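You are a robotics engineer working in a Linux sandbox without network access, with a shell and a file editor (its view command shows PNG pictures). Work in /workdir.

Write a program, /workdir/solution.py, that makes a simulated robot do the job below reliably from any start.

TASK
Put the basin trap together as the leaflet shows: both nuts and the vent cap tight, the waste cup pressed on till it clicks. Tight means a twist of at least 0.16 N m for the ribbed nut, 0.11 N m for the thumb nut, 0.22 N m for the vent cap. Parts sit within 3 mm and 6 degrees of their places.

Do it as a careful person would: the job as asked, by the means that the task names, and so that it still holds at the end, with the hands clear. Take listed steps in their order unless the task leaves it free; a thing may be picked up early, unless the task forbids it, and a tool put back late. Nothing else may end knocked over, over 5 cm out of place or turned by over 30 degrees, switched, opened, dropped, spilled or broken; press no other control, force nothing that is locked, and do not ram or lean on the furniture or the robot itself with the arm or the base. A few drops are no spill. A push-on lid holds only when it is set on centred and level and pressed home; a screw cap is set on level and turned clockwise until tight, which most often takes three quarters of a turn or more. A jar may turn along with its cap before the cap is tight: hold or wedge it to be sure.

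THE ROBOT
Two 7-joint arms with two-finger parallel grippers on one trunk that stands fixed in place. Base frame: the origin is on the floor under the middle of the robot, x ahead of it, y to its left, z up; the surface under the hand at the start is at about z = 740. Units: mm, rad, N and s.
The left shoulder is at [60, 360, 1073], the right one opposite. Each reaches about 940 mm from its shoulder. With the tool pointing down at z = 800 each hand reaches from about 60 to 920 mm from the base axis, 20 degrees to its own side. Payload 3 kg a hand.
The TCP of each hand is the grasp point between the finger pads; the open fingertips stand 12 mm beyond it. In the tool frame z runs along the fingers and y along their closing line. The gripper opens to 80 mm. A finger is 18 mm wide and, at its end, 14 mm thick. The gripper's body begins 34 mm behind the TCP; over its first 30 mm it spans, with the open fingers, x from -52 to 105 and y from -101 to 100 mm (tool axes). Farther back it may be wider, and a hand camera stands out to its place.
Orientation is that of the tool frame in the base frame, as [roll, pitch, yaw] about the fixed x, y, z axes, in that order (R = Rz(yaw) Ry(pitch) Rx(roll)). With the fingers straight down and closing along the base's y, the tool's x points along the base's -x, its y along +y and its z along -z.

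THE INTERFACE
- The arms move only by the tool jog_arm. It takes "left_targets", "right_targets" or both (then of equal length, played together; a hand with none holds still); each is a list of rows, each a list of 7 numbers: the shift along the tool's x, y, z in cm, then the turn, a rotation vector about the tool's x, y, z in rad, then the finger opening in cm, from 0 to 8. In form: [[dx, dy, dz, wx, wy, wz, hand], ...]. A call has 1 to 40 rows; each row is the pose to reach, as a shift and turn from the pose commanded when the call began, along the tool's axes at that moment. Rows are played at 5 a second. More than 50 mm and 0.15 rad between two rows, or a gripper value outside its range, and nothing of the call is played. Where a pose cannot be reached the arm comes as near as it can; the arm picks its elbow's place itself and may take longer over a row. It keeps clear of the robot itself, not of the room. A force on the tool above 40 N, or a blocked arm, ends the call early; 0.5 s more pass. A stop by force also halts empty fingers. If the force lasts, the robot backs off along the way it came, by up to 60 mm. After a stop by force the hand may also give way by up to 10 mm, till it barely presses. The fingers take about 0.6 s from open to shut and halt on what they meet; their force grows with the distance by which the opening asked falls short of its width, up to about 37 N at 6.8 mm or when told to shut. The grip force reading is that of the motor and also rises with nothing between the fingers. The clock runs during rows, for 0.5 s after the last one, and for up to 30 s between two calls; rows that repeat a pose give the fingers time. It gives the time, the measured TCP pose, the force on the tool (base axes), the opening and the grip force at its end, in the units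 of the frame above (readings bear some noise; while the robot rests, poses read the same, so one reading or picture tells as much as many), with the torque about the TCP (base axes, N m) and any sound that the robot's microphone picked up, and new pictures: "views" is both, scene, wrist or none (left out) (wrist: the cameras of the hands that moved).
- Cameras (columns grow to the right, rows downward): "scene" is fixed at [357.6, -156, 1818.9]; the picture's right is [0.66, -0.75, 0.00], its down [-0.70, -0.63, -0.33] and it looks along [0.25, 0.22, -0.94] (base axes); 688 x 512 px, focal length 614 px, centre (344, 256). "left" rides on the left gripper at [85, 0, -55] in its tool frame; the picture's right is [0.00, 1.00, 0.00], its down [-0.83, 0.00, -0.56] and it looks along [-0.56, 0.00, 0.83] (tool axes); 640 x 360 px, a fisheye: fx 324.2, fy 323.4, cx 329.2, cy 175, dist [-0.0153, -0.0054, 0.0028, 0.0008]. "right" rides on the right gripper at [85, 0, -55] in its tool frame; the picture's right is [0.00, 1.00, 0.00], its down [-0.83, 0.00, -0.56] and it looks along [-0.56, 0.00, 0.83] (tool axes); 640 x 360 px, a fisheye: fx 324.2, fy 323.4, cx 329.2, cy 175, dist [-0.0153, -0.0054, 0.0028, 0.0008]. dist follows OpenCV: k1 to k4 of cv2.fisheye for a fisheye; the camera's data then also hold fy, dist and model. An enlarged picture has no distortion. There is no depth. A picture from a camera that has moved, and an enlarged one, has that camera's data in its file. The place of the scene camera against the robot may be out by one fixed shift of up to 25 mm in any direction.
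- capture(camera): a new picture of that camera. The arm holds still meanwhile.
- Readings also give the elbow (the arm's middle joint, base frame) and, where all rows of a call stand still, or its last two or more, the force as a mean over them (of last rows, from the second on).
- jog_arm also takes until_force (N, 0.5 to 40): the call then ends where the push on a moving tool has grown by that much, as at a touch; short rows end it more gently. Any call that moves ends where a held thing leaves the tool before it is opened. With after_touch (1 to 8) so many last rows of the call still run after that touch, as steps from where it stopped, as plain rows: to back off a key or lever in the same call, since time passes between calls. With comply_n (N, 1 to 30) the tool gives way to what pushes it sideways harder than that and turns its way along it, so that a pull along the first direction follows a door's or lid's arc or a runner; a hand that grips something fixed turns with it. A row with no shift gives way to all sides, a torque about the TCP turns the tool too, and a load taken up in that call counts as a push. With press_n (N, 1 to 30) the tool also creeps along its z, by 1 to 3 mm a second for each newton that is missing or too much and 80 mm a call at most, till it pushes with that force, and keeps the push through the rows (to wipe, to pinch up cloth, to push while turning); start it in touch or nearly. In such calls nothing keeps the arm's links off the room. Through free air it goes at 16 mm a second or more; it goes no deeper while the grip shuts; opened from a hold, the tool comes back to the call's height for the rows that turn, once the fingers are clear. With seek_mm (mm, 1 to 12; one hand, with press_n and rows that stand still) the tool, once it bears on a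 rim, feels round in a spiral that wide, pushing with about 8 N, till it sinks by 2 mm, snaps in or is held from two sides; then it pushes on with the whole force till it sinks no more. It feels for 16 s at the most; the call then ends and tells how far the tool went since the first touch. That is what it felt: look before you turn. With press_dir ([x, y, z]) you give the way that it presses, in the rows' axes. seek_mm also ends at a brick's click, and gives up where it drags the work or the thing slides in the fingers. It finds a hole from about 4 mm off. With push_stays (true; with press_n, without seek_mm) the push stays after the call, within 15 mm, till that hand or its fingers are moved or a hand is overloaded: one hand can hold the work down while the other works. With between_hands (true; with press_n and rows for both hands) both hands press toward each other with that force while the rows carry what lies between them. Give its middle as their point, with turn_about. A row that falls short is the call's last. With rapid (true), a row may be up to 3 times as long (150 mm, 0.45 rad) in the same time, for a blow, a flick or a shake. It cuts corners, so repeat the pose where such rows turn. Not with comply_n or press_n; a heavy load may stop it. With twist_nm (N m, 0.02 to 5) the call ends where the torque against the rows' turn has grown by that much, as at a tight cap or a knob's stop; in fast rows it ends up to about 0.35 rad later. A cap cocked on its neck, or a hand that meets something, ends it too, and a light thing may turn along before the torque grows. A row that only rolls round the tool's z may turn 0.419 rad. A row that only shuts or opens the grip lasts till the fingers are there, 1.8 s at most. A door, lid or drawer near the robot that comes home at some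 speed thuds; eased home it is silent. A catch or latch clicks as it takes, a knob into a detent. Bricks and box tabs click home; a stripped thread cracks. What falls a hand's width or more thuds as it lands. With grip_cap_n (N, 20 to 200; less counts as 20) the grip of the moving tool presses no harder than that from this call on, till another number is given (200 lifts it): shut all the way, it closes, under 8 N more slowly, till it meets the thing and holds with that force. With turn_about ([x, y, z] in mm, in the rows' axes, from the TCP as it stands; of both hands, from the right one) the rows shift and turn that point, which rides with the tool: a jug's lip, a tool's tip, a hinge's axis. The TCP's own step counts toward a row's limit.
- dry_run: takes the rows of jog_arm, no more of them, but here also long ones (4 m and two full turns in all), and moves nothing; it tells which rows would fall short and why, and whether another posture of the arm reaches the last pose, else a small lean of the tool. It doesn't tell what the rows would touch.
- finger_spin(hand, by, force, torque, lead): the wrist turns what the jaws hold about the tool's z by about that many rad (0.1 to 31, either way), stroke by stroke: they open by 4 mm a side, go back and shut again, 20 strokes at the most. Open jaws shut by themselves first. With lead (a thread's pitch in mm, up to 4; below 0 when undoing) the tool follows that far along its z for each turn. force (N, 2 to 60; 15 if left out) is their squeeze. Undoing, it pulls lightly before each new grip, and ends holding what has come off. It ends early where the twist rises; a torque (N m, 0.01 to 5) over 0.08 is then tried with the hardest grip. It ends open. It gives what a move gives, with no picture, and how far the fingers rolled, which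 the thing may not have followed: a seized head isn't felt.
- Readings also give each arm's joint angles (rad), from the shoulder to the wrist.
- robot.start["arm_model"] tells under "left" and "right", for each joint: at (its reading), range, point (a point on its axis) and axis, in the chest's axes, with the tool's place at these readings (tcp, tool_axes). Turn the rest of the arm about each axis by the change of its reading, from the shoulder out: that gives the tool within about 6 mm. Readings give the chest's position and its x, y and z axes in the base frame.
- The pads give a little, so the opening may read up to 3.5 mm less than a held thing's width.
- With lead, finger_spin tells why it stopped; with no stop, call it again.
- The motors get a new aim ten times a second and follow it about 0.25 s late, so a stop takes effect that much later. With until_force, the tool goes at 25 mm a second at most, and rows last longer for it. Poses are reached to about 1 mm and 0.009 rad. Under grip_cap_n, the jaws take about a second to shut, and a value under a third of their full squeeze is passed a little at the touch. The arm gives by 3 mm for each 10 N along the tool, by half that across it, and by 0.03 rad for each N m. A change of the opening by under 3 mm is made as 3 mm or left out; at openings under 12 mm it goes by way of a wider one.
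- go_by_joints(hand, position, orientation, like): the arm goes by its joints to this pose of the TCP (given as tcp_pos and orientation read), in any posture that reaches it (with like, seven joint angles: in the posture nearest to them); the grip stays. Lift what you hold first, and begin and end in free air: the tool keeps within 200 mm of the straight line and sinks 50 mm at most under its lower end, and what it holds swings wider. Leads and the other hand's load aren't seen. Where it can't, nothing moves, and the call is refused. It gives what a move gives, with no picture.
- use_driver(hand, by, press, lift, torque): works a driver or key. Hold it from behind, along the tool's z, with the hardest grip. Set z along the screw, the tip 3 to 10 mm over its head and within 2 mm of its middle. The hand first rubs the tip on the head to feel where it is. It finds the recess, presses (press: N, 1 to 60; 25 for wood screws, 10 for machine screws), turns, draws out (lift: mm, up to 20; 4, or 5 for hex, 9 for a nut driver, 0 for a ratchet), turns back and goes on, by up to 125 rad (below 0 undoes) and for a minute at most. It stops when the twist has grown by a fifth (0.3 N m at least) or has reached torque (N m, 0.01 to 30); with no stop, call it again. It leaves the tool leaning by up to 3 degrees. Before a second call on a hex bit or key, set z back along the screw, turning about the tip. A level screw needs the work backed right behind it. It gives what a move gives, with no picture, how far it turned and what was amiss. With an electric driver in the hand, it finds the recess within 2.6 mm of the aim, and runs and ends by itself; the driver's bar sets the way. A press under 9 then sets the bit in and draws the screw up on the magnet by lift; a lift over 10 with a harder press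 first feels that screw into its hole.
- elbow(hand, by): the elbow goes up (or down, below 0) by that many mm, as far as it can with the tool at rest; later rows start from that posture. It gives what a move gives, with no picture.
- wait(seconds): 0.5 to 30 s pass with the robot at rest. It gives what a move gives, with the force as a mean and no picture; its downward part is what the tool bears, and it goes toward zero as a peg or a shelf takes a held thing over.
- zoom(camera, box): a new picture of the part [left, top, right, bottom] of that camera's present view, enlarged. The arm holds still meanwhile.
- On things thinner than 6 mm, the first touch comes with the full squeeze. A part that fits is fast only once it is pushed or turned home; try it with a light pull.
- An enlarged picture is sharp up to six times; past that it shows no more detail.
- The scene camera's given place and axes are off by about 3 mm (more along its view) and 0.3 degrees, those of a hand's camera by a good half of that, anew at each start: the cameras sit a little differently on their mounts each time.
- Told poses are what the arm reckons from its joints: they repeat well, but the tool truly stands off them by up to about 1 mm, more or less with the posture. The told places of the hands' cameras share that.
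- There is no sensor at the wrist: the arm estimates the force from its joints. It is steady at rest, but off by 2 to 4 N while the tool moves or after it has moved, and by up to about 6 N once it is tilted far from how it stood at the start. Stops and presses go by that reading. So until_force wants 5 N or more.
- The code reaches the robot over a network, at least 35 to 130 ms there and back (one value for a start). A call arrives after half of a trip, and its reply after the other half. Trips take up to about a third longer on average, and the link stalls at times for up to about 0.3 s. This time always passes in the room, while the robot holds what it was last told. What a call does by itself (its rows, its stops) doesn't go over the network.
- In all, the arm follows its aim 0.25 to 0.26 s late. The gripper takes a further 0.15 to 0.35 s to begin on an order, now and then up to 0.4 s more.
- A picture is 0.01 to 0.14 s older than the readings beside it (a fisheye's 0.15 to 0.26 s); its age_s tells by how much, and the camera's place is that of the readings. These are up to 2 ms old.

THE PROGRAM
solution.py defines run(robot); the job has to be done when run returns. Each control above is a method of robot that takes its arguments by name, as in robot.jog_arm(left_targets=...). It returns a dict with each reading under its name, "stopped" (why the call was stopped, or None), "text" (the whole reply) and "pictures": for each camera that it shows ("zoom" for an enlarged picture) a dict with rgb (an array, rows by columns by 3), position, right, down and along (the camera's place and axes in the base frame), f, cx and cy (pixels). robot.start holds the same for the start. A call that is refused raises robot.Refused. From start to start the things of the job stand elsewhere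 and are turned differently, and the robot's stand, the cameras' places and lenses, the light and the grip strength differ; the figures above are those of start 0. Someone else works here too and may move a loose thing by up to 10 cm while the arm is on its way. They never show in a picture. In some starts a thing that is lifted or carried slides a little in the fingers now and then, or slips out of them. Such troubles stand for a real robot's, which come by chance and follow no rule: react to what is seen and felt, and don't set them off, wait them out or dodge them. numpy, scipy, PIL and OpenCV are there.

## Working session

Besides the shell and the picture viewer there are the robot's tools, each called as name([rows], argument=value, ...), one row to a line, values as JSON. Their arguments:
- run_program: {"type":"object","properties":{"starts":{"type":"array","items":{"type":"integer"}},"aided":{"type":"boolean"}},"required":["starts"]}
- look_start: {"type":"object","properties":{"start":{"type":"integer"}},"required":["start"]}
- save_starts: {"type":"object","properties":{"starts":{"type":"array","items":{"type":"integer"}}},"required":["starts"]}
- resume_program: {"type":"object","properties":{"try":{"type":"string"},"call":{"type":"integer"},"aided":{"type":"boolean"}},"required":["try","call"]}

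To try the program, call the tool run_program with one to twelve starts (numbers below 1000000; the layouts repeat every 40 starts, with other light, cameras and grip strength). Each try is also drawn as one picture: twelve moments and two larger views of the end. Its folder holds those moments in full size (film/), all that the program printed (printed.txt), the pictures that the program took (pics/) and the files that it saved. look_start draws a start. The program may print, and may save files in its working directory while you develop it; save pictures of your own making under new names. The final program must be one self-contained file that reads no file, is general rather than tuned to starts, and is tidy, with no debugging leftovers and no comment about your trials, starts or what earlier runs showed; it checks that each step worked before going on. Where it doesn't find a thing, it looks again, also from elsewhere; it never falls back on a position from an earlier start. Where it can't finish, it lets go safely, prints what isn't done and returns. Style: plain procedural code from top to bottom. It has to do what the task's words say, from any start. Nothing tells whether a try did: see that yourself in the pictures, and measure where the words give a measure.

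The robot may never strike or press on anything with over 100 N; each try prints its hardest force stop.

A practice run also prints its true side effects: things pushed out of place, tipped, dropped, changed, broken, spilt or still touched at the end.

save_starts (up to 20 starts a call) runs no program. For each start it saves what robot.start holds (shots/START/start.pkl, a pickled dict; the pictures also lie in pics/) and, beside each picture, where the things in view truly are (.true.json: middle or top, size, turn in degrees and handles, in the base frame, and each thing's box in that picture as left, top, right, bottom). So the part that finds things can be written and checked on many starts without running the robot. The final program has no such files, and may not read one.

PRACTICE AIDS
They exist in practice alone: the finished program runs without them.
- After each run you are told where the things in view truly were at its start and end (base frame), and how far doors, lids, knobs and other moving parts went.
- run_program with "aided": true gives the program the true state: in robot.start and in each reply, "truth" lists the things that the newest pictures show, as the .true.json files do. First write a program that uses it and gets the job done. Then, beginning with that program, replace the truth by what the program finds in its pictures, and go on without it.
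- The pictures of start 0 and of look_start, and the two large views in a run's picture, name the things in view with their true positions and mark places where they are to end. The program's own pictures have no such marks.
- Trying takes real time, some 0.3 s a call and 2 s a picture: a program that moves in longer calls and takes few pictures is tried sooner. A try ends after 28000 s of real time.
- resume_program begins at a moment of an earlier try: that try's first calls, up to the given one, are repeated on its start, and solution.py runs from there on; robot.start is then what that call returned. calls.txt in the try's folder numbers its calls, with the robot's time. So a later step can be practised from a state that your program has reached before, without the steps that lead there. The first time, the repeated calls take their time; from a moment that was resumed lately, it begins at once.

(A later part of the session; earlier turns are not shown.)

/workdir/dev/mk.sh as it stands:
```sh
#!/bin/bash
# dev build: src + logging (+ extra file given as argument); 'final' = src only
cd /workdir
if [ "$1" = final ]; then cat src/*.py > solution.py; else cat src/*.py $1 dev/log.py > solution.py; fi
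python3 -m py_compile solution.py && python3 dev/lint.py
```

resume_program(try="066_start222", call=85, aided=true)

```text
start 222: the program ran to its end; ended at 418 s after 55 calls; force stops 0; side effects: none; picture: runs/070_start222/film.png
truly, at the start (base frame, mm): inlet pipe middle [593.0, 44.0, 782.0], turned 128.0 degrees; blue washer middle [879.0, 157.0, 761.0], turned -63.0 degrees; red ring middle [771.0, 371.0, 759.0], turned -63.0 degrees; valve seat middle [645.0, 157.0, 752.0], turned 150.0 degrees; valve float middle [463.0, -74.0, 756.0], turned 45.0 degrees; black gasket middle [844.0, 227.0, 760.0], turned -63.0 degrees; strainer middle [805.0, 303.0, 762.0], turned -63.0 degrees; drain cover middle [565.0, -83.0, 751.0], turned -60.0 degrees; ribbed nut middle [517.0, 368.0, 753.0], turned 62.0 degrees; vent cap middle [615.0, -437.0, 761.0], turned 100.0 degrees; waste cup middle [641.0, 292.0, 774.0], turned 136.0 degrees; thumb nut middle [516.0, -238.0, 746.0], turned 7.0 degrees
truly, at the end (base frame, mm): inlet pipe middle [593.0, 44.0, 782.0], turned 128.0 degrees; blue washer middle [510.0, 20.0, 744.0], turned -153.0 degrees; red ring middle [771.0, 371.0, 759.0], turned -63.0 degrees; valve seat middle [645.0, 157.0, 752.0], turned 150.0 degrees; valve float middle [463.0, -74.0, 756.0], turned 45.0 degrees; black gasket middle [844.0, 227.0, 760.0], turned -63.0 degrees; strainer middle [805.0, 303.0, 762.0], turned -63.0 degrees; drain cover middle [565.0, -83.0, 751.0], turned -60.0 degrees; ribbed nut middle [517.0, 368.0, 753.0], turned 62.0 degrees; vent cap middle [615.0, -437.0, 761.0], turned 100.0 degrees; waste cup middle [641.0, 292.0, 774.0], turned 136.0 degrees; thumb nut middle [516.0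, -238.0, 746.0], turned 7.0 degrees
Trouble: no hand gets at the blue washer.
Trouble: no hand gets at the blue washer.
```

```bash
cd /workdir; grep -v FIT runs/069_start684/log.txt | cut -c1-250 | head -30; grep -v "FIT.*examine" runs/070_start222/log.txt | cut -c1-200 | head -60
```

```text
[127 t0] t 620.4 ['pipe', 'washer']
[127 t0] == mount nut
[127 t0] == search nut
[129 t622] park<travel  r [688.4  15.6 946.7] w 66.3 F [ 0.5 -2.  -0.3]  ['right hand out of reach, approached as far as the arm can: row 1 (row 1: joint 7 at its end (1 is at the shoulder); short by 9.0 mm and 0.07 rad)']
[130 t623] regain_posture<park  r [688.1  15.3 962.1] w 66.3 F [ 0.1 -1.5 -0.8]  ['right hand out of reach, approached as far as the arm can: row 2 (row 2: joint 7 at its end (1 is at the shoulder); short by 15.0 mm and 0.0 rad)']
[131 t628] go_by_joints<go_home go_by_joints r [ 349.  -430.1 1183.1] w 66.3 F [ 1.6  2.4 -2.1]  
[131 t628] !! TROUBLE in search the right hand did not get through: out of reach
[131 t628] !! TROUBLE in mount the right hand did not get through: out of reach
[131 t628] == mount nut
[131 t628] == search nut
[133 t635]   -> (array([690.01,  14.6 , 855.06]), array([0., 0., 1.]))
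[136 t645] screw_tight<finish  l [690.3  14.6 886.1] w 64.8 F [1.3 0.8 2. ] {'until_force': 6} 
[137 t646] screw_tight<finish  l [690.5  14.4 886.1] w 64.8 F [1.3 0.5 0.9] {'until_force': 5} ['TOUCH']
[138 t648] screw_tight<finish  l [690.4  14.4 886.1] w 50.4 F [-1.7  1.1  0.9]  
[139 t688] spin<screw_tight finger_spin l [690.8  15.7 886.1] w 64.5 F [ 1.5 -0.5  2.1] {'by': 20, 'torque': 0.3} ['fingers rolled: 8.395', 'strokes: 5', 'stopped: the twist at the wrist rose to the torque asked for']
[140 t689] screw_tight<finish  l [690.8  15.8 886.1] w 64.5 F [ 1.6 -0.5  2. ]  
[141 t691] screw_tight<finish  l [689.7  14.5 949.4] w 64.5 F [ 0.3 -0.5  1.2]  
[141 t691] == in_place nut
[143 t695]   -> True
[144 t697] park<persist  l [689.3  14.6 946.3] w 79.5 F [ 1.2 -0.1  1.4]  
[145 t703] park<persist  l [ 349.6  430.4 1122.4] w 79.5 F [ 0.5 -0.5  0.6]  
[145 t703] [-0.18 -0.85 -0.05  2.67 -0.04  1.32 -0.2 ]
[145 t703] [-0.27 -0.84  0.02  2.51  0.01  1.48 -0.25]
[145 t703] END mounted 3 real 64 s cpu 5 s
[85 t0] t 240.7 []
[85 t0] == search washer
[92 t257] raise_elbow<park elbow l [ 351.3  430.4 1124.2] w 79.9 F [-0.3  0.5 -1.9] {'by': 200} ['left hand out of reach, approached as far as the arm can: row 1']
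[93 t258] go_by_joints<park go_by_joints l [ 350.3  430.7 1122.8] w 79.9 F [-0.9  0.3 -0.9]  
[95 t264]   -> pipe[594, 46, 740]0.82 washer[720, 50, 752]0.72 nut[519, 373, 740]0.69 ring[772, 374, 757]0.85 seat[646, 159, 740]0.95 float[465, -72, 740]0.91 cap[618, -431, 740]0.91 cup[643, 295, 740
[98 t279]   -> (array([717.61,  47.42, 752.  ]), array([0., 0., 1.]))
[98 t279] == bring washer
[98 t279]   -> False
[98 t279] !! TROUBLE in make_handy no hand gets at the blue washer
[98 t279] == search washer
[105 t303] raise_elbow<park elbow l [ 349.1  430.4 1121.6] w 79.9 F [ 0.7  0.1 -0.9] {'by': 200} ['left hand out of reach, approached as far as the arm can: row 1']
[107 t308]   -> pipe[595, 46, 740]0.82 washer[720, 50, 752]0.73 nut[519, 373, 740]0.67 ring[772, 374, 757]0.84 seat[647, 160, 740]0.93 float[465, -72, 740]0.92 cap[618, -431, 740]0.90 cup[643, 295, 74
[110 t324]   -> (array([717.32,  47.33, 752.  ]), array([0., 0., 1.]))
[110 t324] == bring washer
[110 t324]   -> False
[110 t324] !! TROUBLE in make_handy no hand gets at the blue washer
[110 t324] == search washer
[117 t348] raise_elbow<park elbow l [ 350.5  429.6 1121.8] w 79.9 F [ 0.9  0.9 -0.1] {'by': 200} ['left hand out of reach, approached as far as the arm can: row 1']
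[119 t353]   -> pipe[595, 46, 740]0.82 washer[720, 50, 752]0.72 nut[519, 373, 740]0.68 ring[772, 374, 757]0.85 seat[646, 159, 740]0.93 float[465, -72, 740]0.92 cap[618, -431, 740]0.90 cup[643, 295, 74
[122 t368]   -> (array([717.51,  47.52, 752.01]), array([0., 0., 1.]))
[122 t368] == bring washer
[125 t385]   FIT 25 aim_at washer [717.55  47.48 751.24] d(tool) [-0.3 -0.1  0.7] tilt [22.1  0.4] up 0 share 0.99 sup 43 col 0.86  true [717.0, 47.0, 756.0] tilt 0
[126 t387] take<bring  l [716.6  65.3 781.3] w 15.1 F [-1.3  1.4 -2.1]  
[127 t388] take<bring  l [716.6  65.4 766.7] w 15.1 F [-1.4  0.9  1.8] {'until_force': 5} ['TOUCH']
[128 t390] take<bring  l [717.5  65.1 768.2] w 15.1 F [-1.4  0.9 -0.4]  
[129 t392] take<bring  l [717.5  65.1 768.7] w 4.3 F [-0.9  0.8 -0.8]  
[130 t393] take<bring  l [716.8  64.4 793.3] w 4.6 F [-2.  -1.7 -2.6]  
[133 t402] put_down<bring  l [527.2  15.5 756.2] w 4.3 F [-4.2  0.2  1.8] {'until_force': 6} ['TOUCH']
[134 t404] loosen<let_go  l [527.3  15.4 756.2] w 8.9 F [-3.9  0.1  1.5]  
[135 t406] loosen<let_go  l [527.1  14.8 754.9] w 8.9 F [-2.5  1.5  0.8] {'until_force': 6} ['TOUCH']
[136 t408] let_go<put_down  l [527.5  15.9 755.9] w 17.8 F [-1.5 -0.5 -0.4]  
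[137 t409] let_go<put_down  l [527.   15.6 781. ] w 17.8 F [-0.5  0.9 -1.8]  
[137 t409]   -> True
[138 t411] park<persist  l [526.8  16.3 818.3] w 17.8 F [ 0.1  0.9 -2.1]  
[139 t417] park<persist  l [ 350.   429.6 1123.7] w 17.8 F [ 0.1 -0.2 -1.6]  
[140 t418] raise_elbow<park elbow l [ 349.9  429.9 1123.5] w 17.8 F [-0.6 -1.4 -0.6] {'by': 200} ['left hand out of reach, approached as far as the arm can: row 1']
[140 t418] [ 0.01 -0.87 -0.19  2.66 -0.15  1.34 -0.09]
[140 t418] [-0.07 -0.86 -0.14  2.66 -0.1   1.33 -0.14]
[140 t418] END mounted 0 real 122 s cpu 37 s
```

```bash
cd /workdir; cp -r src data/src_v10; dev/mk.sh final; cp solution.py data/final_v10.py; dev/mk.sh
```

```text
unused: []
longest line 124
unused: []
longest line 124
```

run_program(starts=[720,721,722,723,724,725,726,727,728,729,730,731], aided=true)

```text
start 720: the program ran to its end; ended at 1138 s after 370 calls; force stops 0; side effects: none; picture: runs/071_start720/film.png
truly, at the start (base frame, mm): inlet pipe middle [583.0, 31.0, 782.0], turned -175.0 degrees; blue washer middle [606.0, 263.0, 761.0], turned -116.0 degrees; red ring middle [710.0, 480.0, 759.0], turned -116.0 degrees; valve seat middle [567.0, -47.0, 752.0], turned -84.0 degrees; valve float middle [631.0, 144.0, 756.0], turned -103.0 degrees; black gasket middle [640.0, 334.0, 760.0], turned -116.0 degrees; strainer middle [677.0, 411.0, 762.0], turned -116.0 degrees; drain cover middle [554.0, -300.0, 751.0], turned 44.0 degrees; ribbed nut middle [510.0, 86.0, 753.0], turned -22.0 degrees; vent cap middle [493.0, -217.0, 761.0], turned -15.0 degrees; waste cup middle [807.0, 482.0, 774.0], turned 58.0 degrees; thumb nut middle [780.0, 20.0, 746.0], turned 127.0 degrees; ribbed board middle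 [657.0, 370.0, 748.0], turned -116.0 degrees
truly, at the end (base frame, mm): inlet pipe middle [690.0, 116.0, 877.0], turned 78.0 degrees; red ring middle [691.0, 25.0, 870.0], turned -157.0 degrees; black gasket middle [690.0, 115.0, 943.0], turned -125.0 degrees; strainer middle [690.0, 115.0, 951.0], turned -142.0 degrees; drain cover middle [689.0, 115.0, 969.0], turned 71.0 degrees; ribbed nut middle [690.0, 115.0, 864.0], turned -8.0 degrees; vent cap middle [690.0, 25.0, 894.0], turned 8.0 degrees; waste cup middle [690.0, 116.0, 934.0], turned 26.0 degrees; thumb nut middle [690.0, 116.0, 963.0], turned -158.0 degrees
Trouble: the waste cup slipped out of the fingers.
The trap is put together.

start 721: the program ran to its end; ended at 1114 s after 364 calls; force stops 0; side effects: none; picture: runs/071_start721/film.png
truly, at the start (base frame, mm): inlet pipe middle [417.0, 343.0, 782.0], turned 98.0 degrees; blue washer middle [631.0, 79.0, 761.0], turned -91.0 degrees; red ring middle [635.0, 319.0, 759.0], turned -91.0 degrees; valve seat middle [688.0, -69.0, 752.0], turned 99.0 degrees; valve float middle [497.0, -141.0, 756.0], turned 135.0 degrees; black gasket middle [632.0, 157.0, 760.0], turned -91.0 degrees; strainer middle [634.0, 242.0, 762.0], turned -91.0 degrees; drain cover middle [624.0, -471.0, 751.0], turned 79.0 degrees; ribbed nut middle [740.0, 191.0, 753.0], turned 164.0 degrees; vent cap middle [426.0, -264.0, 761.0], turned -51.0 degrees; waste cup middle [526.0, 279.0, 774.0], turned 92.0 degrees; thumb nut middle [472.0, -74.0, 746.0], turned 115.0 degrees; leaflet middle [877.0, -194.0, 873.0], turned -81.0 degrees; ribbed board middle [633.0, 197.0, 748.0], turned -91.0 degrees
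truly, at the end (base frame, mm): inlet pipe middle [591.0, -35.0, 877.0], turned 42.0 degrees; blue washer middle [590.0, -35.0, 869.0], turned -151.0 degrees; red ring middle [590.0, -125.0, 871.0], turned -127.0 degrees; valve seat middle [590.0, -126.0, 883.0], turned 13.0 degrees; valve float middle [590.0, -126.0, 891.0], turned -163.0 degrees; black gasket middle [591.0, -34.0, 943.0], turned -111.0 degrees; strainer middle [590.0, -34.0, 951.0], turned -118.0 degrees; drain cover middle [591.0, -35.0, 969.0], turned 121.0 degrees; ribbed nut middle [590.0, -35.0, 864.0], turned 150.0 degrees; vent cap middle [590.0, -125.0, 894.0], turned -89.0 degrees; waste cup middle [591.0, -35.0, 934.0], turned 64.0 degrees; thumb nut middle [591.0, -35.0, 963.0], turned 136.0 degrees
Trouble: the blue washer is not where it should be.
The trap is put together.

start 722: the program ran to its end; ended at 1402 s after 467 calls; force stops 0; side effects: none; picture: runs/071_start722/film.png
truly, at the start (base frame, mm): inlet pipe middle [419.0, -5.0, 782.0], turned 52.0 degrees; blue washer middle [548.0, 205.0, 761.0], turned -99.0 degrees; red ring middle [586.0, 442.0, 759.0], turned -99.0 degrees; valve seat middle [636.0, -21.0, 752.0], turned 173.0 degrees; valve float middle [527.0, -193.0, 756.0], turned -159.0 degrees; black gasket middle [561.0, 282.0, 760.0], turned -99.0 degrees; strainer middle [574.0, 366.0, 762.0], turned -99.0 degrees; drain cover middle [471.0, -295.0, 751.0], turned 120.0 degrees; ribbed nut middle [440.0, 393.0, 753.0], turned 91.0 degrees; vent cap middle [483.0, -404.0, 761.0], turned 56.0 degrees; waste cup middle [433.0, 123.0, 774.0], turned 125.0 degrees; thumb nut middle [562.0, -424.0, 746.0], turned 103.0 degrees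; ribbed board middle [567.0, 321.0, 748.0], turned -99.0 degrees; leaflet middle [787.0, 78.0, 873.0], turned -86.0 degrees
truly, at the end (base frame, mm): inlet pipe middle [540.0, 15.0, 877.0], turned 166.0 degrees; red ring middle [541.0, -75.0, 870.0], turned -148.0 degrees; black gasket middle [541.0, 15.0, 943.0], turned -127.0 degrees; strainer middle [541.0, 15.0, 951.0], turned -136.0 degrees; drain cover middle [539.0, 15.0, 969.0], turned 145.0 degrees; ribbed nut middle [540.0, 15.0, 864.0], turned 53.0 degrees; vent cap middle [540.0, -75.0, 894.0], turned 41.0 degrees; waste cup middle [540.0, 15.0, 934.0], turned 34.0 degrees; thumb nut middle [540.0, 15.0, 963.0], turned 134.0 degrees; ribbed board middle [567.0, 321.0, 748.0], turned -99.0 degrees
Trouble: the blue washer is not where it should be.
Trouble: the valve seat slipped out of the fingers.
Trouble: the waste cup slipped out of the fingers.
Trouble: the thumb nut is not where it should be.
The trap is put together.

start 723: the program ran to its end; ended at 1048 s after 329 calls; force stops 0; side effects: none; picture: runs/071_start723/film.png
truly, at the start (base frame, mm): inlet pipe middle [504.0, 311.0, 782.0], turned -123.0 degrees; blue washer middle [618.0, 93.0, 761.0], turned -92.0 degrees; red ring middle [626.0, 333.0, 759.0], turned -92.0 degrees; valve seat middle [478.0, -484.0, 752.0], turned 76.0 degrees; valve float middle [527.0, -445.0, 756.0], turned -44.0 degrees; black gasket middle [620.0, 171.0, 760.0], turned -92.0 degrees; strainer middle [623.0, 256.0, 762.0], turned -92.0 degrees; drain cover middle [568.0, -333.0, 751.0], turned 180.0 degrees; ribbed nut middle [464.0, 1.0, 753.0], turned -99.0 degrees; vent cap middle [408.0, -362.0, 761.0],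 turned -9.0 degrees; waste cup middle [402.0, 132.0, 774.0], turned 110.0 degrees; thumb nut middle [662.0, -104.0, 746.0], turned 111.0 degrees; ribbed board middle [622.0, 211.0, 748.0], turned -92.0 degrees; leaflet middle [807.0, -164.0, 873.0], turned -93.0 degrees
truly, at the end (base frame, mm): inlet pipe middle [590.0, -35.0, 877.0], turned 133.0 degrees; blue washer middle [590.0, -35.0, 869.0], turned -95.0 degrees; red ring middle [590.0, -124.0, 870.0], turned -131.0 degrees; valve float middle [591.0, -125.0, 891.0], turned -10.0 degrees; black gasket middle [591.0, -35.0, 943.0], turned -111.0 degrees; strainer middle [591.0, -35.0, 951.0], turned -119.0 degrees; drain cover middle [590.0, -36.0, 969.0], turned -153.0 degrees; ribbed nut middle [590.0, -35.0, 864.0], turned -105.0 degrees; vent cap middle [590.0, -125.0, 894.0], turned 21.0 degrees; waste cup middle [590.0, -35.0, 934.0], turned 106.0 degrees; thumb nut middle [590.0, -35.0, 963.0], turned -173.0 degrees
The trap is put together.

start 724: the program ran to its end; ended at 1040 s after 324 calls; force stops 0; side effects: none; picture: runs/071_start724/film.png
truly, at the start (base frame, mm): inlet pipe middle [706.0, 130.0, 782.0], turned -123.0 degrees; blue washer middle [740.0, 212.0, 761.0], turned -70.0 degrees; red ring middle [659.0, 438.0, 759.0], turned -70.0 degrees; valve seat middle [611.0, -194.0, 752.0], turned 180.0 degrees; valve float middle [558.0, -59.0, 756.0], turned 3.0 degrees; black gasket middle [714.0, 286.0, 760.0], turned -70.0 degrees; strainer middle [685.0, 366.0, 762.0], turned -70.0 degrees; drain cover middle [748.0, -412.0, 751.0], turned 162.0 degrees; ribbed nut middle [491.0, -75.0, 753.0], turned 37.0 degrees; vent cap middle [684.0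, -222.0, 761.0], turned 8.0 degrees; waste cup middle [503.0, 132.0, 774.0], turned -60.0 degrees; thumb nut middle [612.0, -482.0, 746.0], turned -58.0 degrees; ribbed board middle [700.0, 323.0, 748.0], turned -70.0 degrees
truly, at the end (base frame, mm): inlet pipe middle [690.0, 15.0, 877.0], turned -180.0 degrees; blue washer middle [690.0, 15.0, 869.0], turned -86.0 degrees; red ring middle [691.0, -75.0, 870.0], turned -67.0 degrees; valve seat middle [690.0, -76.0, 883.0], turned 70.0 degrees; valve float middle [690.0, -76.0, 891.0], turned 31.0 degrees; black gasket middle [691.0, 15.0, 943.0], turned -95.0 degrees; strainer middle [689.0, 16.0, 951.0], turned -100.0 degrees; drain cover middle [689.0, 14.0, 969.0], turned -163.0 degrees; ribbed nut middle [690.0, 15.0, 864.0], turned 42.0 degrees; vent cap middle [690.0, -75.0, 893.0], turned 25.0 degrees; waste cup middle [690.0, 15.0, 934.0], turned -61.0 degrees
The trap is put together.

start 725: the program ran to its end; ended at 928 s after 338 calls; force stops 0; side effects: none; picture: runs/071_start725/film.png
truly, at the start (base frame, mm): inlet pipe middle [428.0, 331.0, 782.0], turned -29.0 degrees; blue washer middle [646.0, 294.0, 761.0], turned -103.0 degrees; red ring middle [700.0, 528.0, 759.0], turned -103.0 degrees; valve seat middle [523.0, -215.0, 752.0], turned -81.0 degrees; valve float middle [699.0, 91.0, 756.0], turned -38.0 degrees; black gasket middle [664.0, 370.0, 760.0], turned -103.0 degrees; strainer middle [683.0, 453.0, 762.0], turned -103.0 degrees; drain cover middle [539.0, -64.0, 751.0], turned 60.0 degrees; ribbed nut middle [515.0, 282.0, 753.0], turned -27.0 degrees; vent cap middle [484.0, 126.0, 761.0], turned 84.0 degrees; waste cup middle [641.0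, 650.0, 774.0], turned 142.0 degrees; thumb nut middle [617.0, -255.0, 746.0], turned -89.0 degrees; ribbed board middle [673.0, 409.0, 748.0], turned -103.0 degrees
truly, at the end (base frame, mm): inlet pipe middle [591.0, 165.0, 877.0], turned 3.0 degrees; red ring middle [486.0, 148.0, 762.0], turned 165.0 degrees; valve seat middle [523.0, -215.0, 752.0], turned -81.0 degrees; valve float middle [699.0, 91.0, 756.0], turned -38.0 degrees; black gasket middle [664.0, 370.0, 760.0], turned -103.0 degrees; strainer middle [683.0, 453.0, 762.0], turned -103.0 degrees; drain cover middle [539.0, -64.0, 751.0], turned 60.0 degrees; ribbed nut middle [590.0, 165.0, 864.0], turned -78.0 degrees; vent cap middle [484.0, 121.0, 761.0], turned 82.0 degrees; waste cup middle [641.0, 650.0, 774.0], turned 142.0 degrees; thumb nut middle [617.0, -255.0, 746.0], turned -89.0 degrees
Trouble: the ribbed nut slipped out of the fingers.
Trouble: the red ring slipped out of the fingers.
Trouble: the red ring is not to be seen.
Trouble: the red ring is not to be seen.
Trouble: the red ring is not where it should be.
Trouble: the red ring is not to be seen.
Trouble: the red ring is not to be seen.
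Trouble: the red ring is not to be seen.
Trouble: the red ring is not to be seen.
Not mounted: red ring, valve seat, valve float, vent cap, waste cup, black gasket, strainer, thumb nut, drain cover

start 726: the program ran to its end; ended at 1103 s after 355 calls; force stops 0; side effects: none; picture: runs/071_start726/film.png
truly, at the start (base frame, mm): inlet pipe middle [502.0, 172.0, 782.0], turned 30.0 degrees; blue washer middle [709.0, 171.0, 761.0], turned -99.0 degrees; red ring middle [748.0, 408.0, 759.0], turned -99.0 degrees; valve seat middle [793.0, -298.0, 752.0], turned 85.0 degrees; valve float middle [593.0, -209.0, 756.0], turned 88.0 degrees; black gasket middle [722.0, 248.0, 760.0], turned -99.0 degrees; strainer middle [735.0, 332.0, 762.0], turned -99.0 degrees; drain cover middle [779.0, -95.0, 751.0], turned -153.0 degrees; ribbed nut middle [574.0, 251.0, 753.0], turned 46.0 degrees; vent cap middle [609.0, -138.0, 761.0], turned 1.0 degrees; waste cup middle [593.0, 446.0, 774.0], turned -40.0 degrees; thumb nut middle [461.0, -71.0, 746.0], turned -75.0 degrees
truly, at the end (base frame, mm): inlet pipe middle [640.0, 66.0, 877.0], turned 68.0 degrees; red ring middle [641.0, -25.0, 870.0], turned -143.0 degrees; black gasket middle [641.0, 65.0, 943.0], turned -114.0 degrees; strainer middle [640.0, 65.0, 952.0], turned -123.0 degrees; drain cover middle [640.0, 66.0, 969.0], turned -99.0 degrees; ribbed nut middle [640.0, 65.0, 864.0], turned 34.0 degrees; vent cap middle [640.0, -25.0, 893.0], turned -10.0 degrees; waste cup middle [640.0, 66.0, 934.0], turned -109.0 degrees; thumb nut middle [640.0, 66.0, 963.0], turned -47.0 degrees
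Trouble: the waste cup slipped out of the fingers.
The trap is put together.

start 727: the program ran to its end; ended at 1075 s after 349 calls; force stops 0; side effects: none; picture: runs/071_start727/film.png
truly, at the start (base frame, mm): inlet pipe middle [584.0, 249.0, 782.0], turned -10.0 degrees; blue washer middle [555.0, -51.0, 761.0], turned -102.0 degrees; red ring middle [604.0, 184.0, 759.0], turned -102.0 degrees; valve seat middle [529.0, -399.0, 752.0], turned 51.0 degrees; valve float middle [466.0, -539.0, 756.0], turned 21.0 degrees; black gasket middle [571.0, 25.0, 760.0], turned -102.0 degrees; strainer middle [588.0, 108.0, 762.0], turned -102.0 degrees; drain cover middle [408.0, -382.0, 751.0], turned 51.0 degrees; ribbed nut middle [431.0, 12.0, 753.0], turned -4.0 degrees; vent cap middle [643.0, -345.0, 761.0], turned -33.0 degrees; waste cup middle [383.0, 123.0, 774.0], turned 1.0 degrees; thumb nut middle [362.0, -232.0, 746.0], turned -85.0 degrees; ribbed board middle [579.0, 64.0, 748.0], turned -102.0 degrees; leaflet middle [829.0, -328.0, 873.0], turned -99.0 degrees
truly, at the end (base frame, mm): inlet pipe middle [540.0, -185.0, 877.0], turned -61.0 degrees; blue washer middle [540.0, -185.0, 869.0], turned -106.0 degrees; red ring middle [540.0, -275.0, 870.0], turned -167.0 degrees; valve float middle [539.0, -276.0, 891.0], turned 54.0 degrees; black gasket middle [540.0, -185.0, 943.0], turned -118.0 degrees; strainer middle [541.0, -185.0, 951.0], turned -125.0 degrees; drain cover middle [540.0, -185.0, 969.0], turned 75.0 degrees; ribbed nut middle [540.0, -185.0, 864.0], turned -10.0 degrees; vent cap middle [540.0, -275.0, 894.0], turned -110.0 degrees; waste cup middle [540.0, -185.0, 934.0], turned -12.0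 degrees; thumb nut middle [540.0, -185.0, 963.0], turned -89.0 degrees
Trouble: the red ring is not where it should be.
The trap is put together.

start 728: the program ran to its end; ended at 1092 s after 340 calls; force stops 0; side effects: none; picture: runs/071_start728/film.png
truly, at the start (base frame, mm): inlet pipe middle [588.0, 406.0, 782.0], turned 39.0 degrees; blue washer middle [716.0, 156.0, 761.0], turned -108.0 degrees; red ring middle [791.0, 384.0, 759.0], turned -108.0 degrees; valve seat middle [826.0, -232.0, 752.0], turned -39.0 degrees; valve float middle [836.0, -118.0, 756.0], turned 28.0 degrees; black gasket middle [740.0, 230.0, 760.0], turned -108.0 degrees; strainer middle [767.0, 311.0, 762.0], turned -108.0 degrees; drain cover middle [667.0, -409.0, 751.0], turned 4.0 degrees; ribbed nut middle [620.0, 167.0, 753.0], turned 85.0 degrees; vent cap middle [646.0, -269.0, 761.0], turned -11.0 degrees; waste cup middle [851.0, 483.0, 774.0], turned 49.0 degrees; thumb nut middle [612.0, -175.0, 746.0], turned 123.0 degrees; ribbed board middle [753.0, 268.0, 748.0], turned -108.0 degrees
truly, at the end (base frame, mm): inlet pipe middle [690.0, 15.0, 877.0], turned 121.0 degrees; blue washer middle [690.0, 15.0, 869.0], turned -130.0 degrees; red ring middle [690.0, -75.0, 870.0], turned -139.0 degrees; valve seat middle [690.0, -75.0, 883.0], turned -25.0 degrees; valve float middle [690.0, -76.0, 891.0], turned 76.0 degrees; black gasket middle [690.0, 16.0, 943.0], turned -130.0 degrees; strainer middle [690.0, 16.0, 951.0], turned -134.0 degrees; drain cover middle [690.0, 15.0, 969.0], turned 39.0 degrees; ribbed nut middle [690.0, 15.0, 864.0], turned -73.0 degrees; vent cap middle [690.0, -75.0, 893.0], turned 8.0 degrees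; waste cup middle [690.0, 15.0, 934.0], turned -28.0 degrees; thumb nut middle [690.0, 15.0, 963.0], turned 118.0 degrees
The trap is put together.

start 729: the program ran to its end; ended at 1024 s after 332 calls; force stops 0; side effects: none; picture: runs/071_start729/film.png
truly, at the start (base frame, mm): inlet pipe middle [671.0, -2.0, 782.0], turned -32.0 degrees; blue washer middle [583.0, 202.0, 761.0], turned -78.0 degrees; red ring middle [534.0, 437.0, 759.0], turned -78.0 degrees; valve seat middle [532.0, -196.0, 752.0], turned -150.0 degrees; valve float middle [402.0, -266.0, 756.0], turned -1.0 degrees; black gasket middle [567.0, 278.0, 760.0], turned -78.0 degrees; strainer middle [550.0, 361.0, 762.0], turned -78.0 degrees; drain cover middle [366.0, -85.0, 751.0], turned 127.0 degrees; ribbed nut middle [770.0, 146.0, 753.0], turned 158.0 degrees; vent cap middle [447.0, -401.0, 761.0], turned -129.0 degrees; waste cup middle [400.0, 152.0, 774.0], turned 175.0 degrees; thumb nut middle [588.0, -215.0, 746.0], turned -39.0 degrees; ribbed board middle [559.0, 317.0, 748.0], turned -78.0 degrees; leaflet middle [842.0, -122.0, 873.0], turned -88.0 degrees
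truly, at the end (base frame, mm): inlet pipe middle [540.0, 15.0, 877.0], turned -94.0 degrees; blue washer middle [540.0, 15.0, 869.0], turned -105.0 degrees; red ring middle [541.0, -75.0, 870.0], turned -130.0 degrees; valve float middle [540.0, -75.0, 891.0], turned 15.0 degrees; black gasket middle [540.0, 14.0, 943.0], turned -108.0 degrees; strainer middle [540.0, 14.0, 952.0], turned -114.0 degrees; drain cover middle [540.0, 14.0, 969.0], turned 148.0 degrees; ribbed nut middle [540.0, 15.0, 864.0], turned 139.0 degrees; vent cap middle [540.0, -75.0, 893.0], turned -96.0 degrees; waste cup middle [540.0, 15.0, 934.0], turned 170.0 degrees; thumb nut middle [540.0, 15.0, 963.0], turned -34.0 degrees; ribbed board middle [559.0, 317.0, 748.0], turned -78.0 degrees
Trouble: the valve seat is not where it should be.
The trap is put together.

start 730: the program ran to its end; ended at 1093 s after 353 calls; force stops 0; side effects: none; picture: runs/071_start730/film.png
truly, at the start (base frame, mm): inlet pipe middle [359.0, -2.0, 782.0], turned 177.0 degrees; blue washer middle [719.0, 105.0, 761.0], turned -72.0 degrees; red ring middle [647.0, 334.0, 759.0], turned -72.0 degrees; valve seat middle [360.0, -114.0, 752.0], turned -13.0 degrees; valve float middle [484.0, -260.0, 756.0], turned -81.0 degrees; black gasket middle [696.0, 180.0, 760.0], turned -72.0 degrees; strainer middle [670.0, 261.0, 762.0], turned -72.0 degrees; drain cover middle [556.0, -442.0, 751.0], turned -78.0 degrees; ribbed nut middle [501.0, 116.0, 753.0], turned 141.0 degrees; vent cap middle [548.0, -230.0, 761.0], turned 136.0 degrees; waste cup middle [553.0, 372.0, 774.0], turned -177.0 degrees; thumb nut middle [416.0, -85.0, 746.0], turned 78.0 degrees; ribbed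 board middle [684.0, 218.0, 748.0], turned -72.0 degrees; leaflet middle [778.0, -165.0, 873.0], turned -94.0 degrees
truly, at the end (base frame, mm): inlet pipe middle [490.0, -34.0, 877.0], turned -166.0 degrees; blue washer middle [490.0, -35.0, 869.0], turned -113.0 degrees; red ring middle [490.0, -125.0, 870.0], turned -123.0 degrees; valve seat middle [490.0, -124.0, 883.0], turned 21.0 degrees; black gasket middle [491.0, -35.0, 943.0], turned -118.0 degrees; strainer middle [490.0, -35.0, 951.0], turned -132.0 degrees; drain cover middle [490.0, -35.0, 969.0], turned -32.0 degrees; ribbed nut middle [490.0, -35.0, 864.0], turned 128.0 degrees; vent cap middle [490.0, -125.0, 893.0], turned 70.0 degrees; waste cup middle [490.0, -34.0, 934.0], turned 140.0 degrees; thumb nut middle [490.0, -34.0, 963.0], turned 139.0 degrees
Trouble: the vent cap is not where it should be.
The trap is put together.

start 731: the program ran to its end; ended at 1068 s after 345 calls; force stops 0; side effects: none; picture: runs/071_start731/film.png
truly, at the start (base frame, mm): inlet pipe middle [477.0, 97.0, 782.0], turned 162.0 degrees; blue washer middle [642.0, 287.0, 761.0], turned -81.0 degrees; red ring middle [605.0, 525.0, 759.0], turned -81.0 degrees; valve seat middle [586.0, -154.0, 752.0], turned -58.0 degrees; valve float middle [475.0, -352.0, 756.0], turned -26.0 degrees; black gasket middle [630.0, 364.0, 760.0], turned -81.0 degrees; strainer middle [617.0, 448.0, 762.0], turned -81.0 degrees; drain cover middle [420.0, -106.0, 751.0], turned -7.0 degrees; ribbed nut middle [817.0, 461.0, 753.0], turned 84.0 degrees; vent cap middle [538.0, -76.0, 761.0], turned -173.0 degrees; waste cup middle [469.0, 467.0, 774.0], turned -5.0 degrees; thumb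 nut middle [526.0, -230.0, 746.0], turned 77.0 degrees; ribbed board middle [624.0, 404.0, 748.0], turned -81.0 degrees
truly, at the end (base frame, mm): inlet pipe middle [590.0, 115.0, 877.0], turned -161.0 degrees; red ring middle [590.0, 25.0, 870.0], turned -133.0 degrees; black gasket middle [591.0, 116.0, 943.0], turned -105.0 degrees; strainer middle [591.0, 116.0, 951.0], turned -116.0 degrees; drain cover middle [591.0, 117.0, 969.0], turned 21.0 degrees; ribbed nut middle [590.0, 115.0, 864.0], turned 53.0 degrees; vent cap middle [590.0, 25.0, 893.0], turned -134.0 degrees; waste cup middle [590.0, 115.0, 934.0], turned 20.0 degrees; thumb nut middle [590.0, 115.0, 963.0], turned 68.0 degrees
Trouble: the waste cup slipped out of the fingers.
The trap is put together.
```

```bash
cd /workdir; grep -v "FIT.*examine" runs/071_start725/log.txt | awk '/mount ring/{f=1} f' | cut -c1-300 | head -70; cat src/65_search.py; sed -n 96,135p src/60_look.py
```

```text
[135 t374] == mount ring
[138 t381]   FIT 32 aim_at ring [698.25 528.22 756.16] d(tool) [-2.6 -4.   0.8] tilt [0.  0.3] up 0 share 0.98 sup 71 col 0.96  true [700.0, 528.0, 759.0] tilt 0
[139 t383] take<mount  l [707.2 546.4 784.7] w 15.9 F [ 2.4  3.7 -0.4]  
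[140 t385] take<mount  l [707.8 546.  768.4] w 15.9 F [0.8 2.7 1.4] {'until_force': 5} ['TOUCH']
[141 t386] take<mount  l [707.1 546.9 769.2] w 15.9 F [-0.3  3.1  1.2]  
[142 t388] take<mount  l [707.2 546.7 769.4] w 5.4 F [-0.4  2.6  1.2]  
[143 t389] take<mount  l [707.7 546.5 794.8] w 5.4 F [ 0.3  2.4 -0.5]  
[144 t394] travel<set_on  l [607.7  79.9 945.3] w 0.0 F [ 1.5  1.2 -0.5]  ['heard: thud', 'stopped in row 22 (left hand): the held thing left the tool; the commanded pose is now the measured one']
[144 t394] !! TROUBLE in mount the red ring slipped out of the fingers
[144 t394] == mount ring
[144 t394] == search ring
[158 t446] raise_elbow<travel elbow l [ 667.5   79.4 1098.8] w 79.9 F [-0.7  2.9  0.2] {'by': 200} ['left hand out of reach, approached as far as the arm can: row 1']
[159 t446]   -> seat[523, -210, 740]0.87 float[700, 95, 740]0.92 cap[486, 128, 740]0.86 cup[645, 661, 740]0.62 gasket[664, 374, 757]0.67 strainer[684, 457, 757]0.77 thumb[618, -251, 740]0.88 cover[540, -61, 740]0.94
[177 t487]   -> seat[522, -212, 740]0.87 float[699, 94, 740]0.89 cap[484, 128, 740]0.76 cup[641, 653, 740]0.82 gasket[664, 373, 757]0.68 strainer[683, 455, 757]0.81 thumb[617, -252, 740]0.91 cover[538, -62, 740]0.88
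[177 t487] !! TROUBLE in search the red ring is not to be seen
[177 t487] !! TROUBLE in mount the red ring is not to be seen
[177 t487] == mount ring
[177 t487] == search ring
[192 t550] raise_elbow<travel elbow l [ 667.2   80.3 1099.9] w 79.9 F [0.3 2.1 0. ] {'by': 200} ['left hand out of reach, approached as far as the arm can: row 1']
[193 t550]   -> seat[524, -209, 740]0.86 float[700, 95, 740]0.92 cap[486, 128, 740]0.84 cup[646, 666, 740]0.46 gasket[666, 374, 757]0.66 strainer[684, 457, 757]0.75 thumb[618, -251, 740]0.89 cover[540, -61, 740]0.94
[210 t592]   -> seat[524, -212, 740]0.84 float[699, 94, 740]0.91 cap[485, 127, 740]0.74 cup[641, 652, 740]0.72 gasket[664, 373, 757]0.75 strainer[683, 455, 757]0.79 thumb[616, -251, 740]0.89 cover[540, -61, 740]0.84
[210 t592] !! TROUBLE in search the red ring is not to be seen
[210 t592] !! TROUBLE in mount the red ring is not to be seen
[210 t592] == mount ring
[210 t592] == search ring
[225 t653] raise_elbow<travel elbow l [ 668.6   79.9 1100.4] w 79.9 F [-0.5  1.7 -1.1] {'by': 200} ['left hand out of reach, approached as far as the arm can: row 1']
[226 t653]   -> seat[524, -210, 740]0.89 float[699, 94, 740]0.94 cap[485, 128, 740]0.85 cup[644, 661, 740]0.63 gasket[664, 374, 757]0.66 strainer[685, 458, 757]0.76 thumb[617, -251, 740]0.89 cover[540, -61, 740]0.94
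[228 t660]   -> (array([483.85, 152.69, 762.32]), array([0.07, 0.97, 0.24]))
[228 t660] == bring ring
[231 t677]   FIT 139 aim_at ring [484.16 152.36 761.8 ] d(tool) [-0.3  0.1  0.6] tilt [ 0.  35.3] up 76 share 0.99 sup 80 col 0.89  true [485.0, 155.0, 762.0] tilt 104
[232 t679] take<bring  l [483.5 155.7 805.6] w 20.5 F [-1.3  2.7 -0.7]  
[233 t681] take<bring  l [484.2 156.2 787.8] w 20.5 F [-1.4  1.8 -0.6] {'until_force': 5} 
[234 t682] take<bring  l [484.2 156.4 792.9] w 20.5 F [-0.8  1.8 -0.7]  
[235 t683] take<bring  l [484.2 156.3 792.9] w 0.0 F [-1.1  1.9 -1.2]  
[236 t685] take<bring  l [484.2 156.3 792.9] w 21.1 F [-1.1  2.  -1.5]  
[237 t686] take<bring  l [483.9 156.4 817.8] w 21.1 F [-2.   1.8 -1.3]  
[237 t686] !! TROUBLE in bring the red ring is not where it should be
[237 t686] !! TROUBLE in mount the red ring is not where it should be
[237 t686] == mount ring
[237 t686] == search ring
[244 t698]   -> seat[524, -210, 740]0.87 float[700, 93, 740]0.86 cap[484, 123, 740]0.84 cup[646, 663, 740]0.72 gasket[665, 373, 757]0.67 strainer[685, 455, 757]0.75 thumb[617, -251, 740]0.79 cover[540, -62, 740]0.88
[252 t719] raise_elbow<travel elbow l [ 654.4   10.8 1098.3] w 79.9 F [-0.8  2.5  0.2] {'by': 200} ['left hand out of reach, approached as far as the arm can: row 1']
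[262 t739]   -> seat[523, -212, 740]0.85 float[699, 95, 740]0.92 cap[484, 124, 740]0.76 cup[641, 652, 740]0.72 gasket[665, 373, 757]0.73 strainer[684, 455, 757]0.78 thumb[616, -251, 740]0.90 cover[540, -61, 740]0.85
[262 t739] !! TROUBLE in search the red ring is not to be seen
[262 t739] !! TROUBLE in mount the red ring is not to be seen
[262 t739] == mount ring
[262 t739] == search ring
[265 t751] raise_elbow<travel elbow l [ 364.4   85.2 1100. ] w 79.9 F [0.1 2.9 0.2] {'by': 200} ['left hand out of reach, approached as far as the arm can: row 1']
[270 t758]   -> seat[524, -210, 740]0.89 float[701, 93, 740]0.86 cap[484, 123, 740]0.84 cup[646, 663, 740]0.57 gasket[665, 373, 757]0.66 strainer[685, 459, 757]0.74 thumb[618, -251, 740]0.79 cover[540, -62, 740]0.89
[287 t798]   -> seat[524, -212, 740]0.79 float[699, 94, 740]0.90 cap[485, 123, 740]0.75 cup[641, 652, 740]0.69 gasket[664, 372, 757]0.72 strainer[683, 455, 757]0.79 thumb[616, -251, 740]0.91 cover[539, -62, 740]0.83
[287 t798] !! TROUBLE in search the red ring is not to be seen
[287 t798] !! TROUBLE in mount the red ring is not to be seen
[287 t798] == mount ring
[287 t798] == search ring
[290 t812] raise_elbow<travel elbow l [ 364.3   85.4 1101. ] w 79.9 F [-0.7  3.   0.5] {'by': 200} ['left hand out of reach, approached as far as the arm can: row 1']
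[295 t819]   -> seat[524, -209, 740]0.88 float[701, 93, 740]0.86 cap[484, 123, 740]0.83 cup[646, 666, 740]0.53 gasket[664, 372, 757]0.65 strainer[684, 457, 757]0.74 thumb[617, -249, 740]0.78 cover[540, -60, 740]0.88
[312 t859]   -> seat[522, -212, 740]0.79 float[699, 94, 740]0.91 cap[484, 123, 740]0.75 cup[641, 652, 740]0.68 gasket[664, 372, 757]0.72 strainer[683, 455, 757]0.78 thumb[616, -252, 740]0.92 cover[539, -62, 740]0.82
[312 t859] !! TROUBLE in search the red ring is not to be seen
[312 t859] !! TROUBLE in mount the red ring is not to be seen
[312 t859] == mount ring
[312 t859] == search ring
[314 t868] go_by_joints<park go_by_joints r [ 350.8 -430.8 1123. ] w 79.9 F [0.5 0.7 0.7]  
[320 t879]   -> seat[524, -210, 740]0.88 float[700, 93, 740]0.88 cap[484, 123, 740]0.83 cup[646, 663, 740]0.57 gasket[665, 373, 757]0.67 strainer[685, 457, 757]0.75 thumb[617, -251, 740]0.78 cover[540, -62, 740]0.89
[337 t920]   -> seat[523, -212, 740]0.79 float[699, 94, 740]0.89 cap[485, 124, 740]0.75 cup[641, 653, 740]0.83 gasket[664, 373, 757]0.71 strainer[683, 456, 757]0.78 thumb[616, -252, 740]0.92 cover[539, -62, 740]0.84
[337 t920] !! TROUBLE in search the red ring is not to be seen
[337 t920] !! TROUBLE in mount the red ring is not to be seen
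[338 t928] park<persist  r [ 350.  -429.1 1121.1] w 79.9 F [ 1.5 -0.5  0.4]  
[338 t928] END mounted 3 real 850 s cpu 143 s
# ---------------------------------------------------------------- looking for a part that has gone astray

def forget(name):
    """Notes that a part isn't where it was thought to be, and gives the trouble to raise."""
    foot, axis = PARTS.pop(name)
    LAST_SEEN[name] = middle_of(name, foot, axis)
    return Trouble(f'the {TITLE[name]} is not where it should be')


def look_alikes(name, fit, eye):
    """The two poses of a ring that show much the same outline from one place."""
    middle = middle_of(name, fit.foot, fit.axis)
    sight = unit(eye - middle)
    return [(middle - axis * HEIGHT[name] / 2, axis) for axis in (fit.axis, 2 * sight * (sight @ fit.axis) - fit.axis)]


def examine(robot, hand, name, guesses):
    """The fit that a close picture bears out best, starting from these guesses at a part's foot and axis; None if none."""
    picture = close_up(robot, hand, np.vstack([hull_points(name, *guess) for guess in guesses]), 12)
    fits = [fit_part(picture, name, foot, axis, 8, 5, tilt, -99, stack_under(name, foot))
            for foot, axis in guesses for tilt in ((0, 0.3) if level(axis) else (0.3,))]
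    if name in RINGS and not on_neck(name, guesses[0][0]):
        fits += [fit_part(picture, name, foot, axis, 5, 12, 0.2, -99, stack_under(name, foot))
                 for foot, axis in look_alikes(name, max(fits, key=lambda fit: fit.support), picture['position'])]
    for fit in sorted(fits, key=lambda fit: -fit.support):
        if (fit.share > 0.72 and hull_points(name, fit.foot, fit.axis)[:, 2].min() > TABLE - 5
                and colour_share(picture, ARMS[hand]['table tint'], name, fit) > 0.35):
            return fit


def found(name, fit):
    foot, axis = fit.foot, fit.axis
    if name in RINGS and axis[2] < 0:
        foot, axis = foot + axis * HEIGHT[name], -axis
    PARTS[name] = foot, axis
    LAST_SEEN.pop(name)


def find_on_neck(robot, name):
    """Looks for a part on its neck, from where it belongs up to where it may have caught."""
    step = STEPS[name]
    rim = PARTS[step.neck][0]
    guesses = [(rim + UP * z, UP) for z in np.arange(step.home, max(step.set_on, step.home) + 12, 8)]
    if name in RINGS:
        tilt, off, low = (0.15, 10, 0) if name == 'gasket' else (0.45, 1, 5)
        for towards in np.radians(np.arange(0, 360, 45)):
            guesses.append((rim + UP * (step.set_on - low) + off * leaning(np.pi / 2, towards), leaning(tilt, towards)))
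    for pose in viewpoints(name, rim + UP * step.set_on).values():
        travel(robot, pose.hand, pose.at, pose.axes, 80)
        fit = examine(robot, pose.hand, name, guesses)
        if fit:
            return fit


def best_view(name, foot, axis):
    """The pose from which a hand sees most of a loose part, from as near as may be; None if no hand gets over it."""
    points, field, poses = hull_points(name, foot, axis), heights(PARTS), []
    for hand in ARMS:
        for rise in (45, 85, 125, 165):
            at = np.r_[middle_of(name, foot, axis)[:2], points[:, 2].max() + rise]
            for pose in (pose for pose in poses_over(hand, at, tool_points(80), field, TABLE, -20) if pose.ease >= 0):
                share = share_in_view(hand, pose.at[None], pose.axes[None], points, field)[0]
                poses.append(pose._replace(ease=pose.ease + 30 * share + (165 - rise) / 10))
    return easiest(poses)


def find_on_table(robot, name, spots):
    """Looks for a part, standing or fallen, in wide views of these spots, and then closely where it seems to be."""
    views = look_at(robot, spots)
    note_parts(views)
    PARTS.pop(name, None)
    for poses in likely_poses(views, name)[:3]:
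        guesses = [(foot, axis) for k, (foot, axis, fit) in enumerate(poses) if k < 3 or level(axis)]
        guesses += [(laid(name, middle_of(name, foot, axis), -axis), -axis) for foot, axis in guesses if not level(axis)]
        pose = best_view(name, *guesses[0])
        if pose:
            travel(robot, pose.hand, pose.at, pose.axes, 80)
            fit = examine(robot, pose.hand, name, guesses)
            if fit:
                rests = laid(name, middle_of(name, fit.foot, fit.axis), fit.axis)
                return fit._replace(foot=rests) if abs(rests[2] - fit.foot[2]) < 3 else fit


def search(robot, name):
    """Looks for a part where it was last seen, then all over the table, each time from other places."""
    x, y = place = LAST_SEEN[name][:2]
    shift = CHANCE.uniform(-70, 70, 2)
    PARTS.pop(name, None)
    at_neck = np.linalg.norm(place - PARTS[STEPS[name].neck][0][:2]) < 60 and all(n in MOUNTED for n in steps_before(name))
    fit = (at_neck and find_on_neck(robot, name)
           or find_on_table(robot, name, [(x - 70, y - 70), (x - 70, y + 70), (x + 110, y)])
           or find_on_table(robot, name, table_spots(shift[0] + [-120, 110], shift[1] + [-500, -170, 170, 500])))
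    if not fit:
        raise Trouble(f'the {TITLE[name]} is not to be seen')
    found(name, fit)


            return
    raise Trouble(f'the {hand} camera could not be set right')


def viewpoints(name, foot, axis=UP):
    """The easiest pose of each hand over a place from which it sees a part there, the easier one first."""
    at, field = middle_of(name, foot, axis), heights(PARTS)
    at[2] = max(hull_points(name, foot, axis)[:, 2].max() + 45, widened(field, 30)[cells_of(at)] - 15)
    poses = [easiest(poses_over(hand, at, tool_points(80), field, TABLE, -20)) for hand in ARMS]
    return {pose.hand: pose for pose in sorted(filter(None, poses), key=lambda pose: -pose.ease)}


def measure_necks(robot):
    """Measures the necks with each hand that gets over them, and makes the hands agree on where they are."""
    measured = []
    for hand, arm in ARMS.items():
        for neck in sorted(('inlet', 'vent'), key=lambda neck: neck not in measured):
            pose = viewpoints(neck, PARTS[neck][0]).get(hand)
            if not pose or (neck in measured and arm['bias'].any()):
                continue
            travel(robot, hand, pose.at, pose.axes, 80)
            fit = measure(robot, hand, neck, PARTS[neck][0], sideways=9, depth=2)
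            if fit.share < 0.7:
                raise Trouble(f'the {TITLE[neck]} is not where it seemed to be')
            off = (fit.foot - PARTS[neck][0]) * [1, 1, 0]
            if neck in measured:
                arm.update(bias=-off, at=arm['at'] - off, aim=arm['aim'] - off)
            else:
                PARTS[neck] = PARTS[neck][0] + off, UP
                measured.append(neck)
    if len(measured) < 2:
        raise Trouble('the trap is out of reach')
    middle, across = (PARTS['inlet'][0] + PARTS['vent'][0]) / 2, PARTS['inlet'][0] - PARTS['vent'][0]
    FIXTURES['trap'] = np.r_[middle[:2], TABLE], np.arctan2(-across[0], across[1])
```

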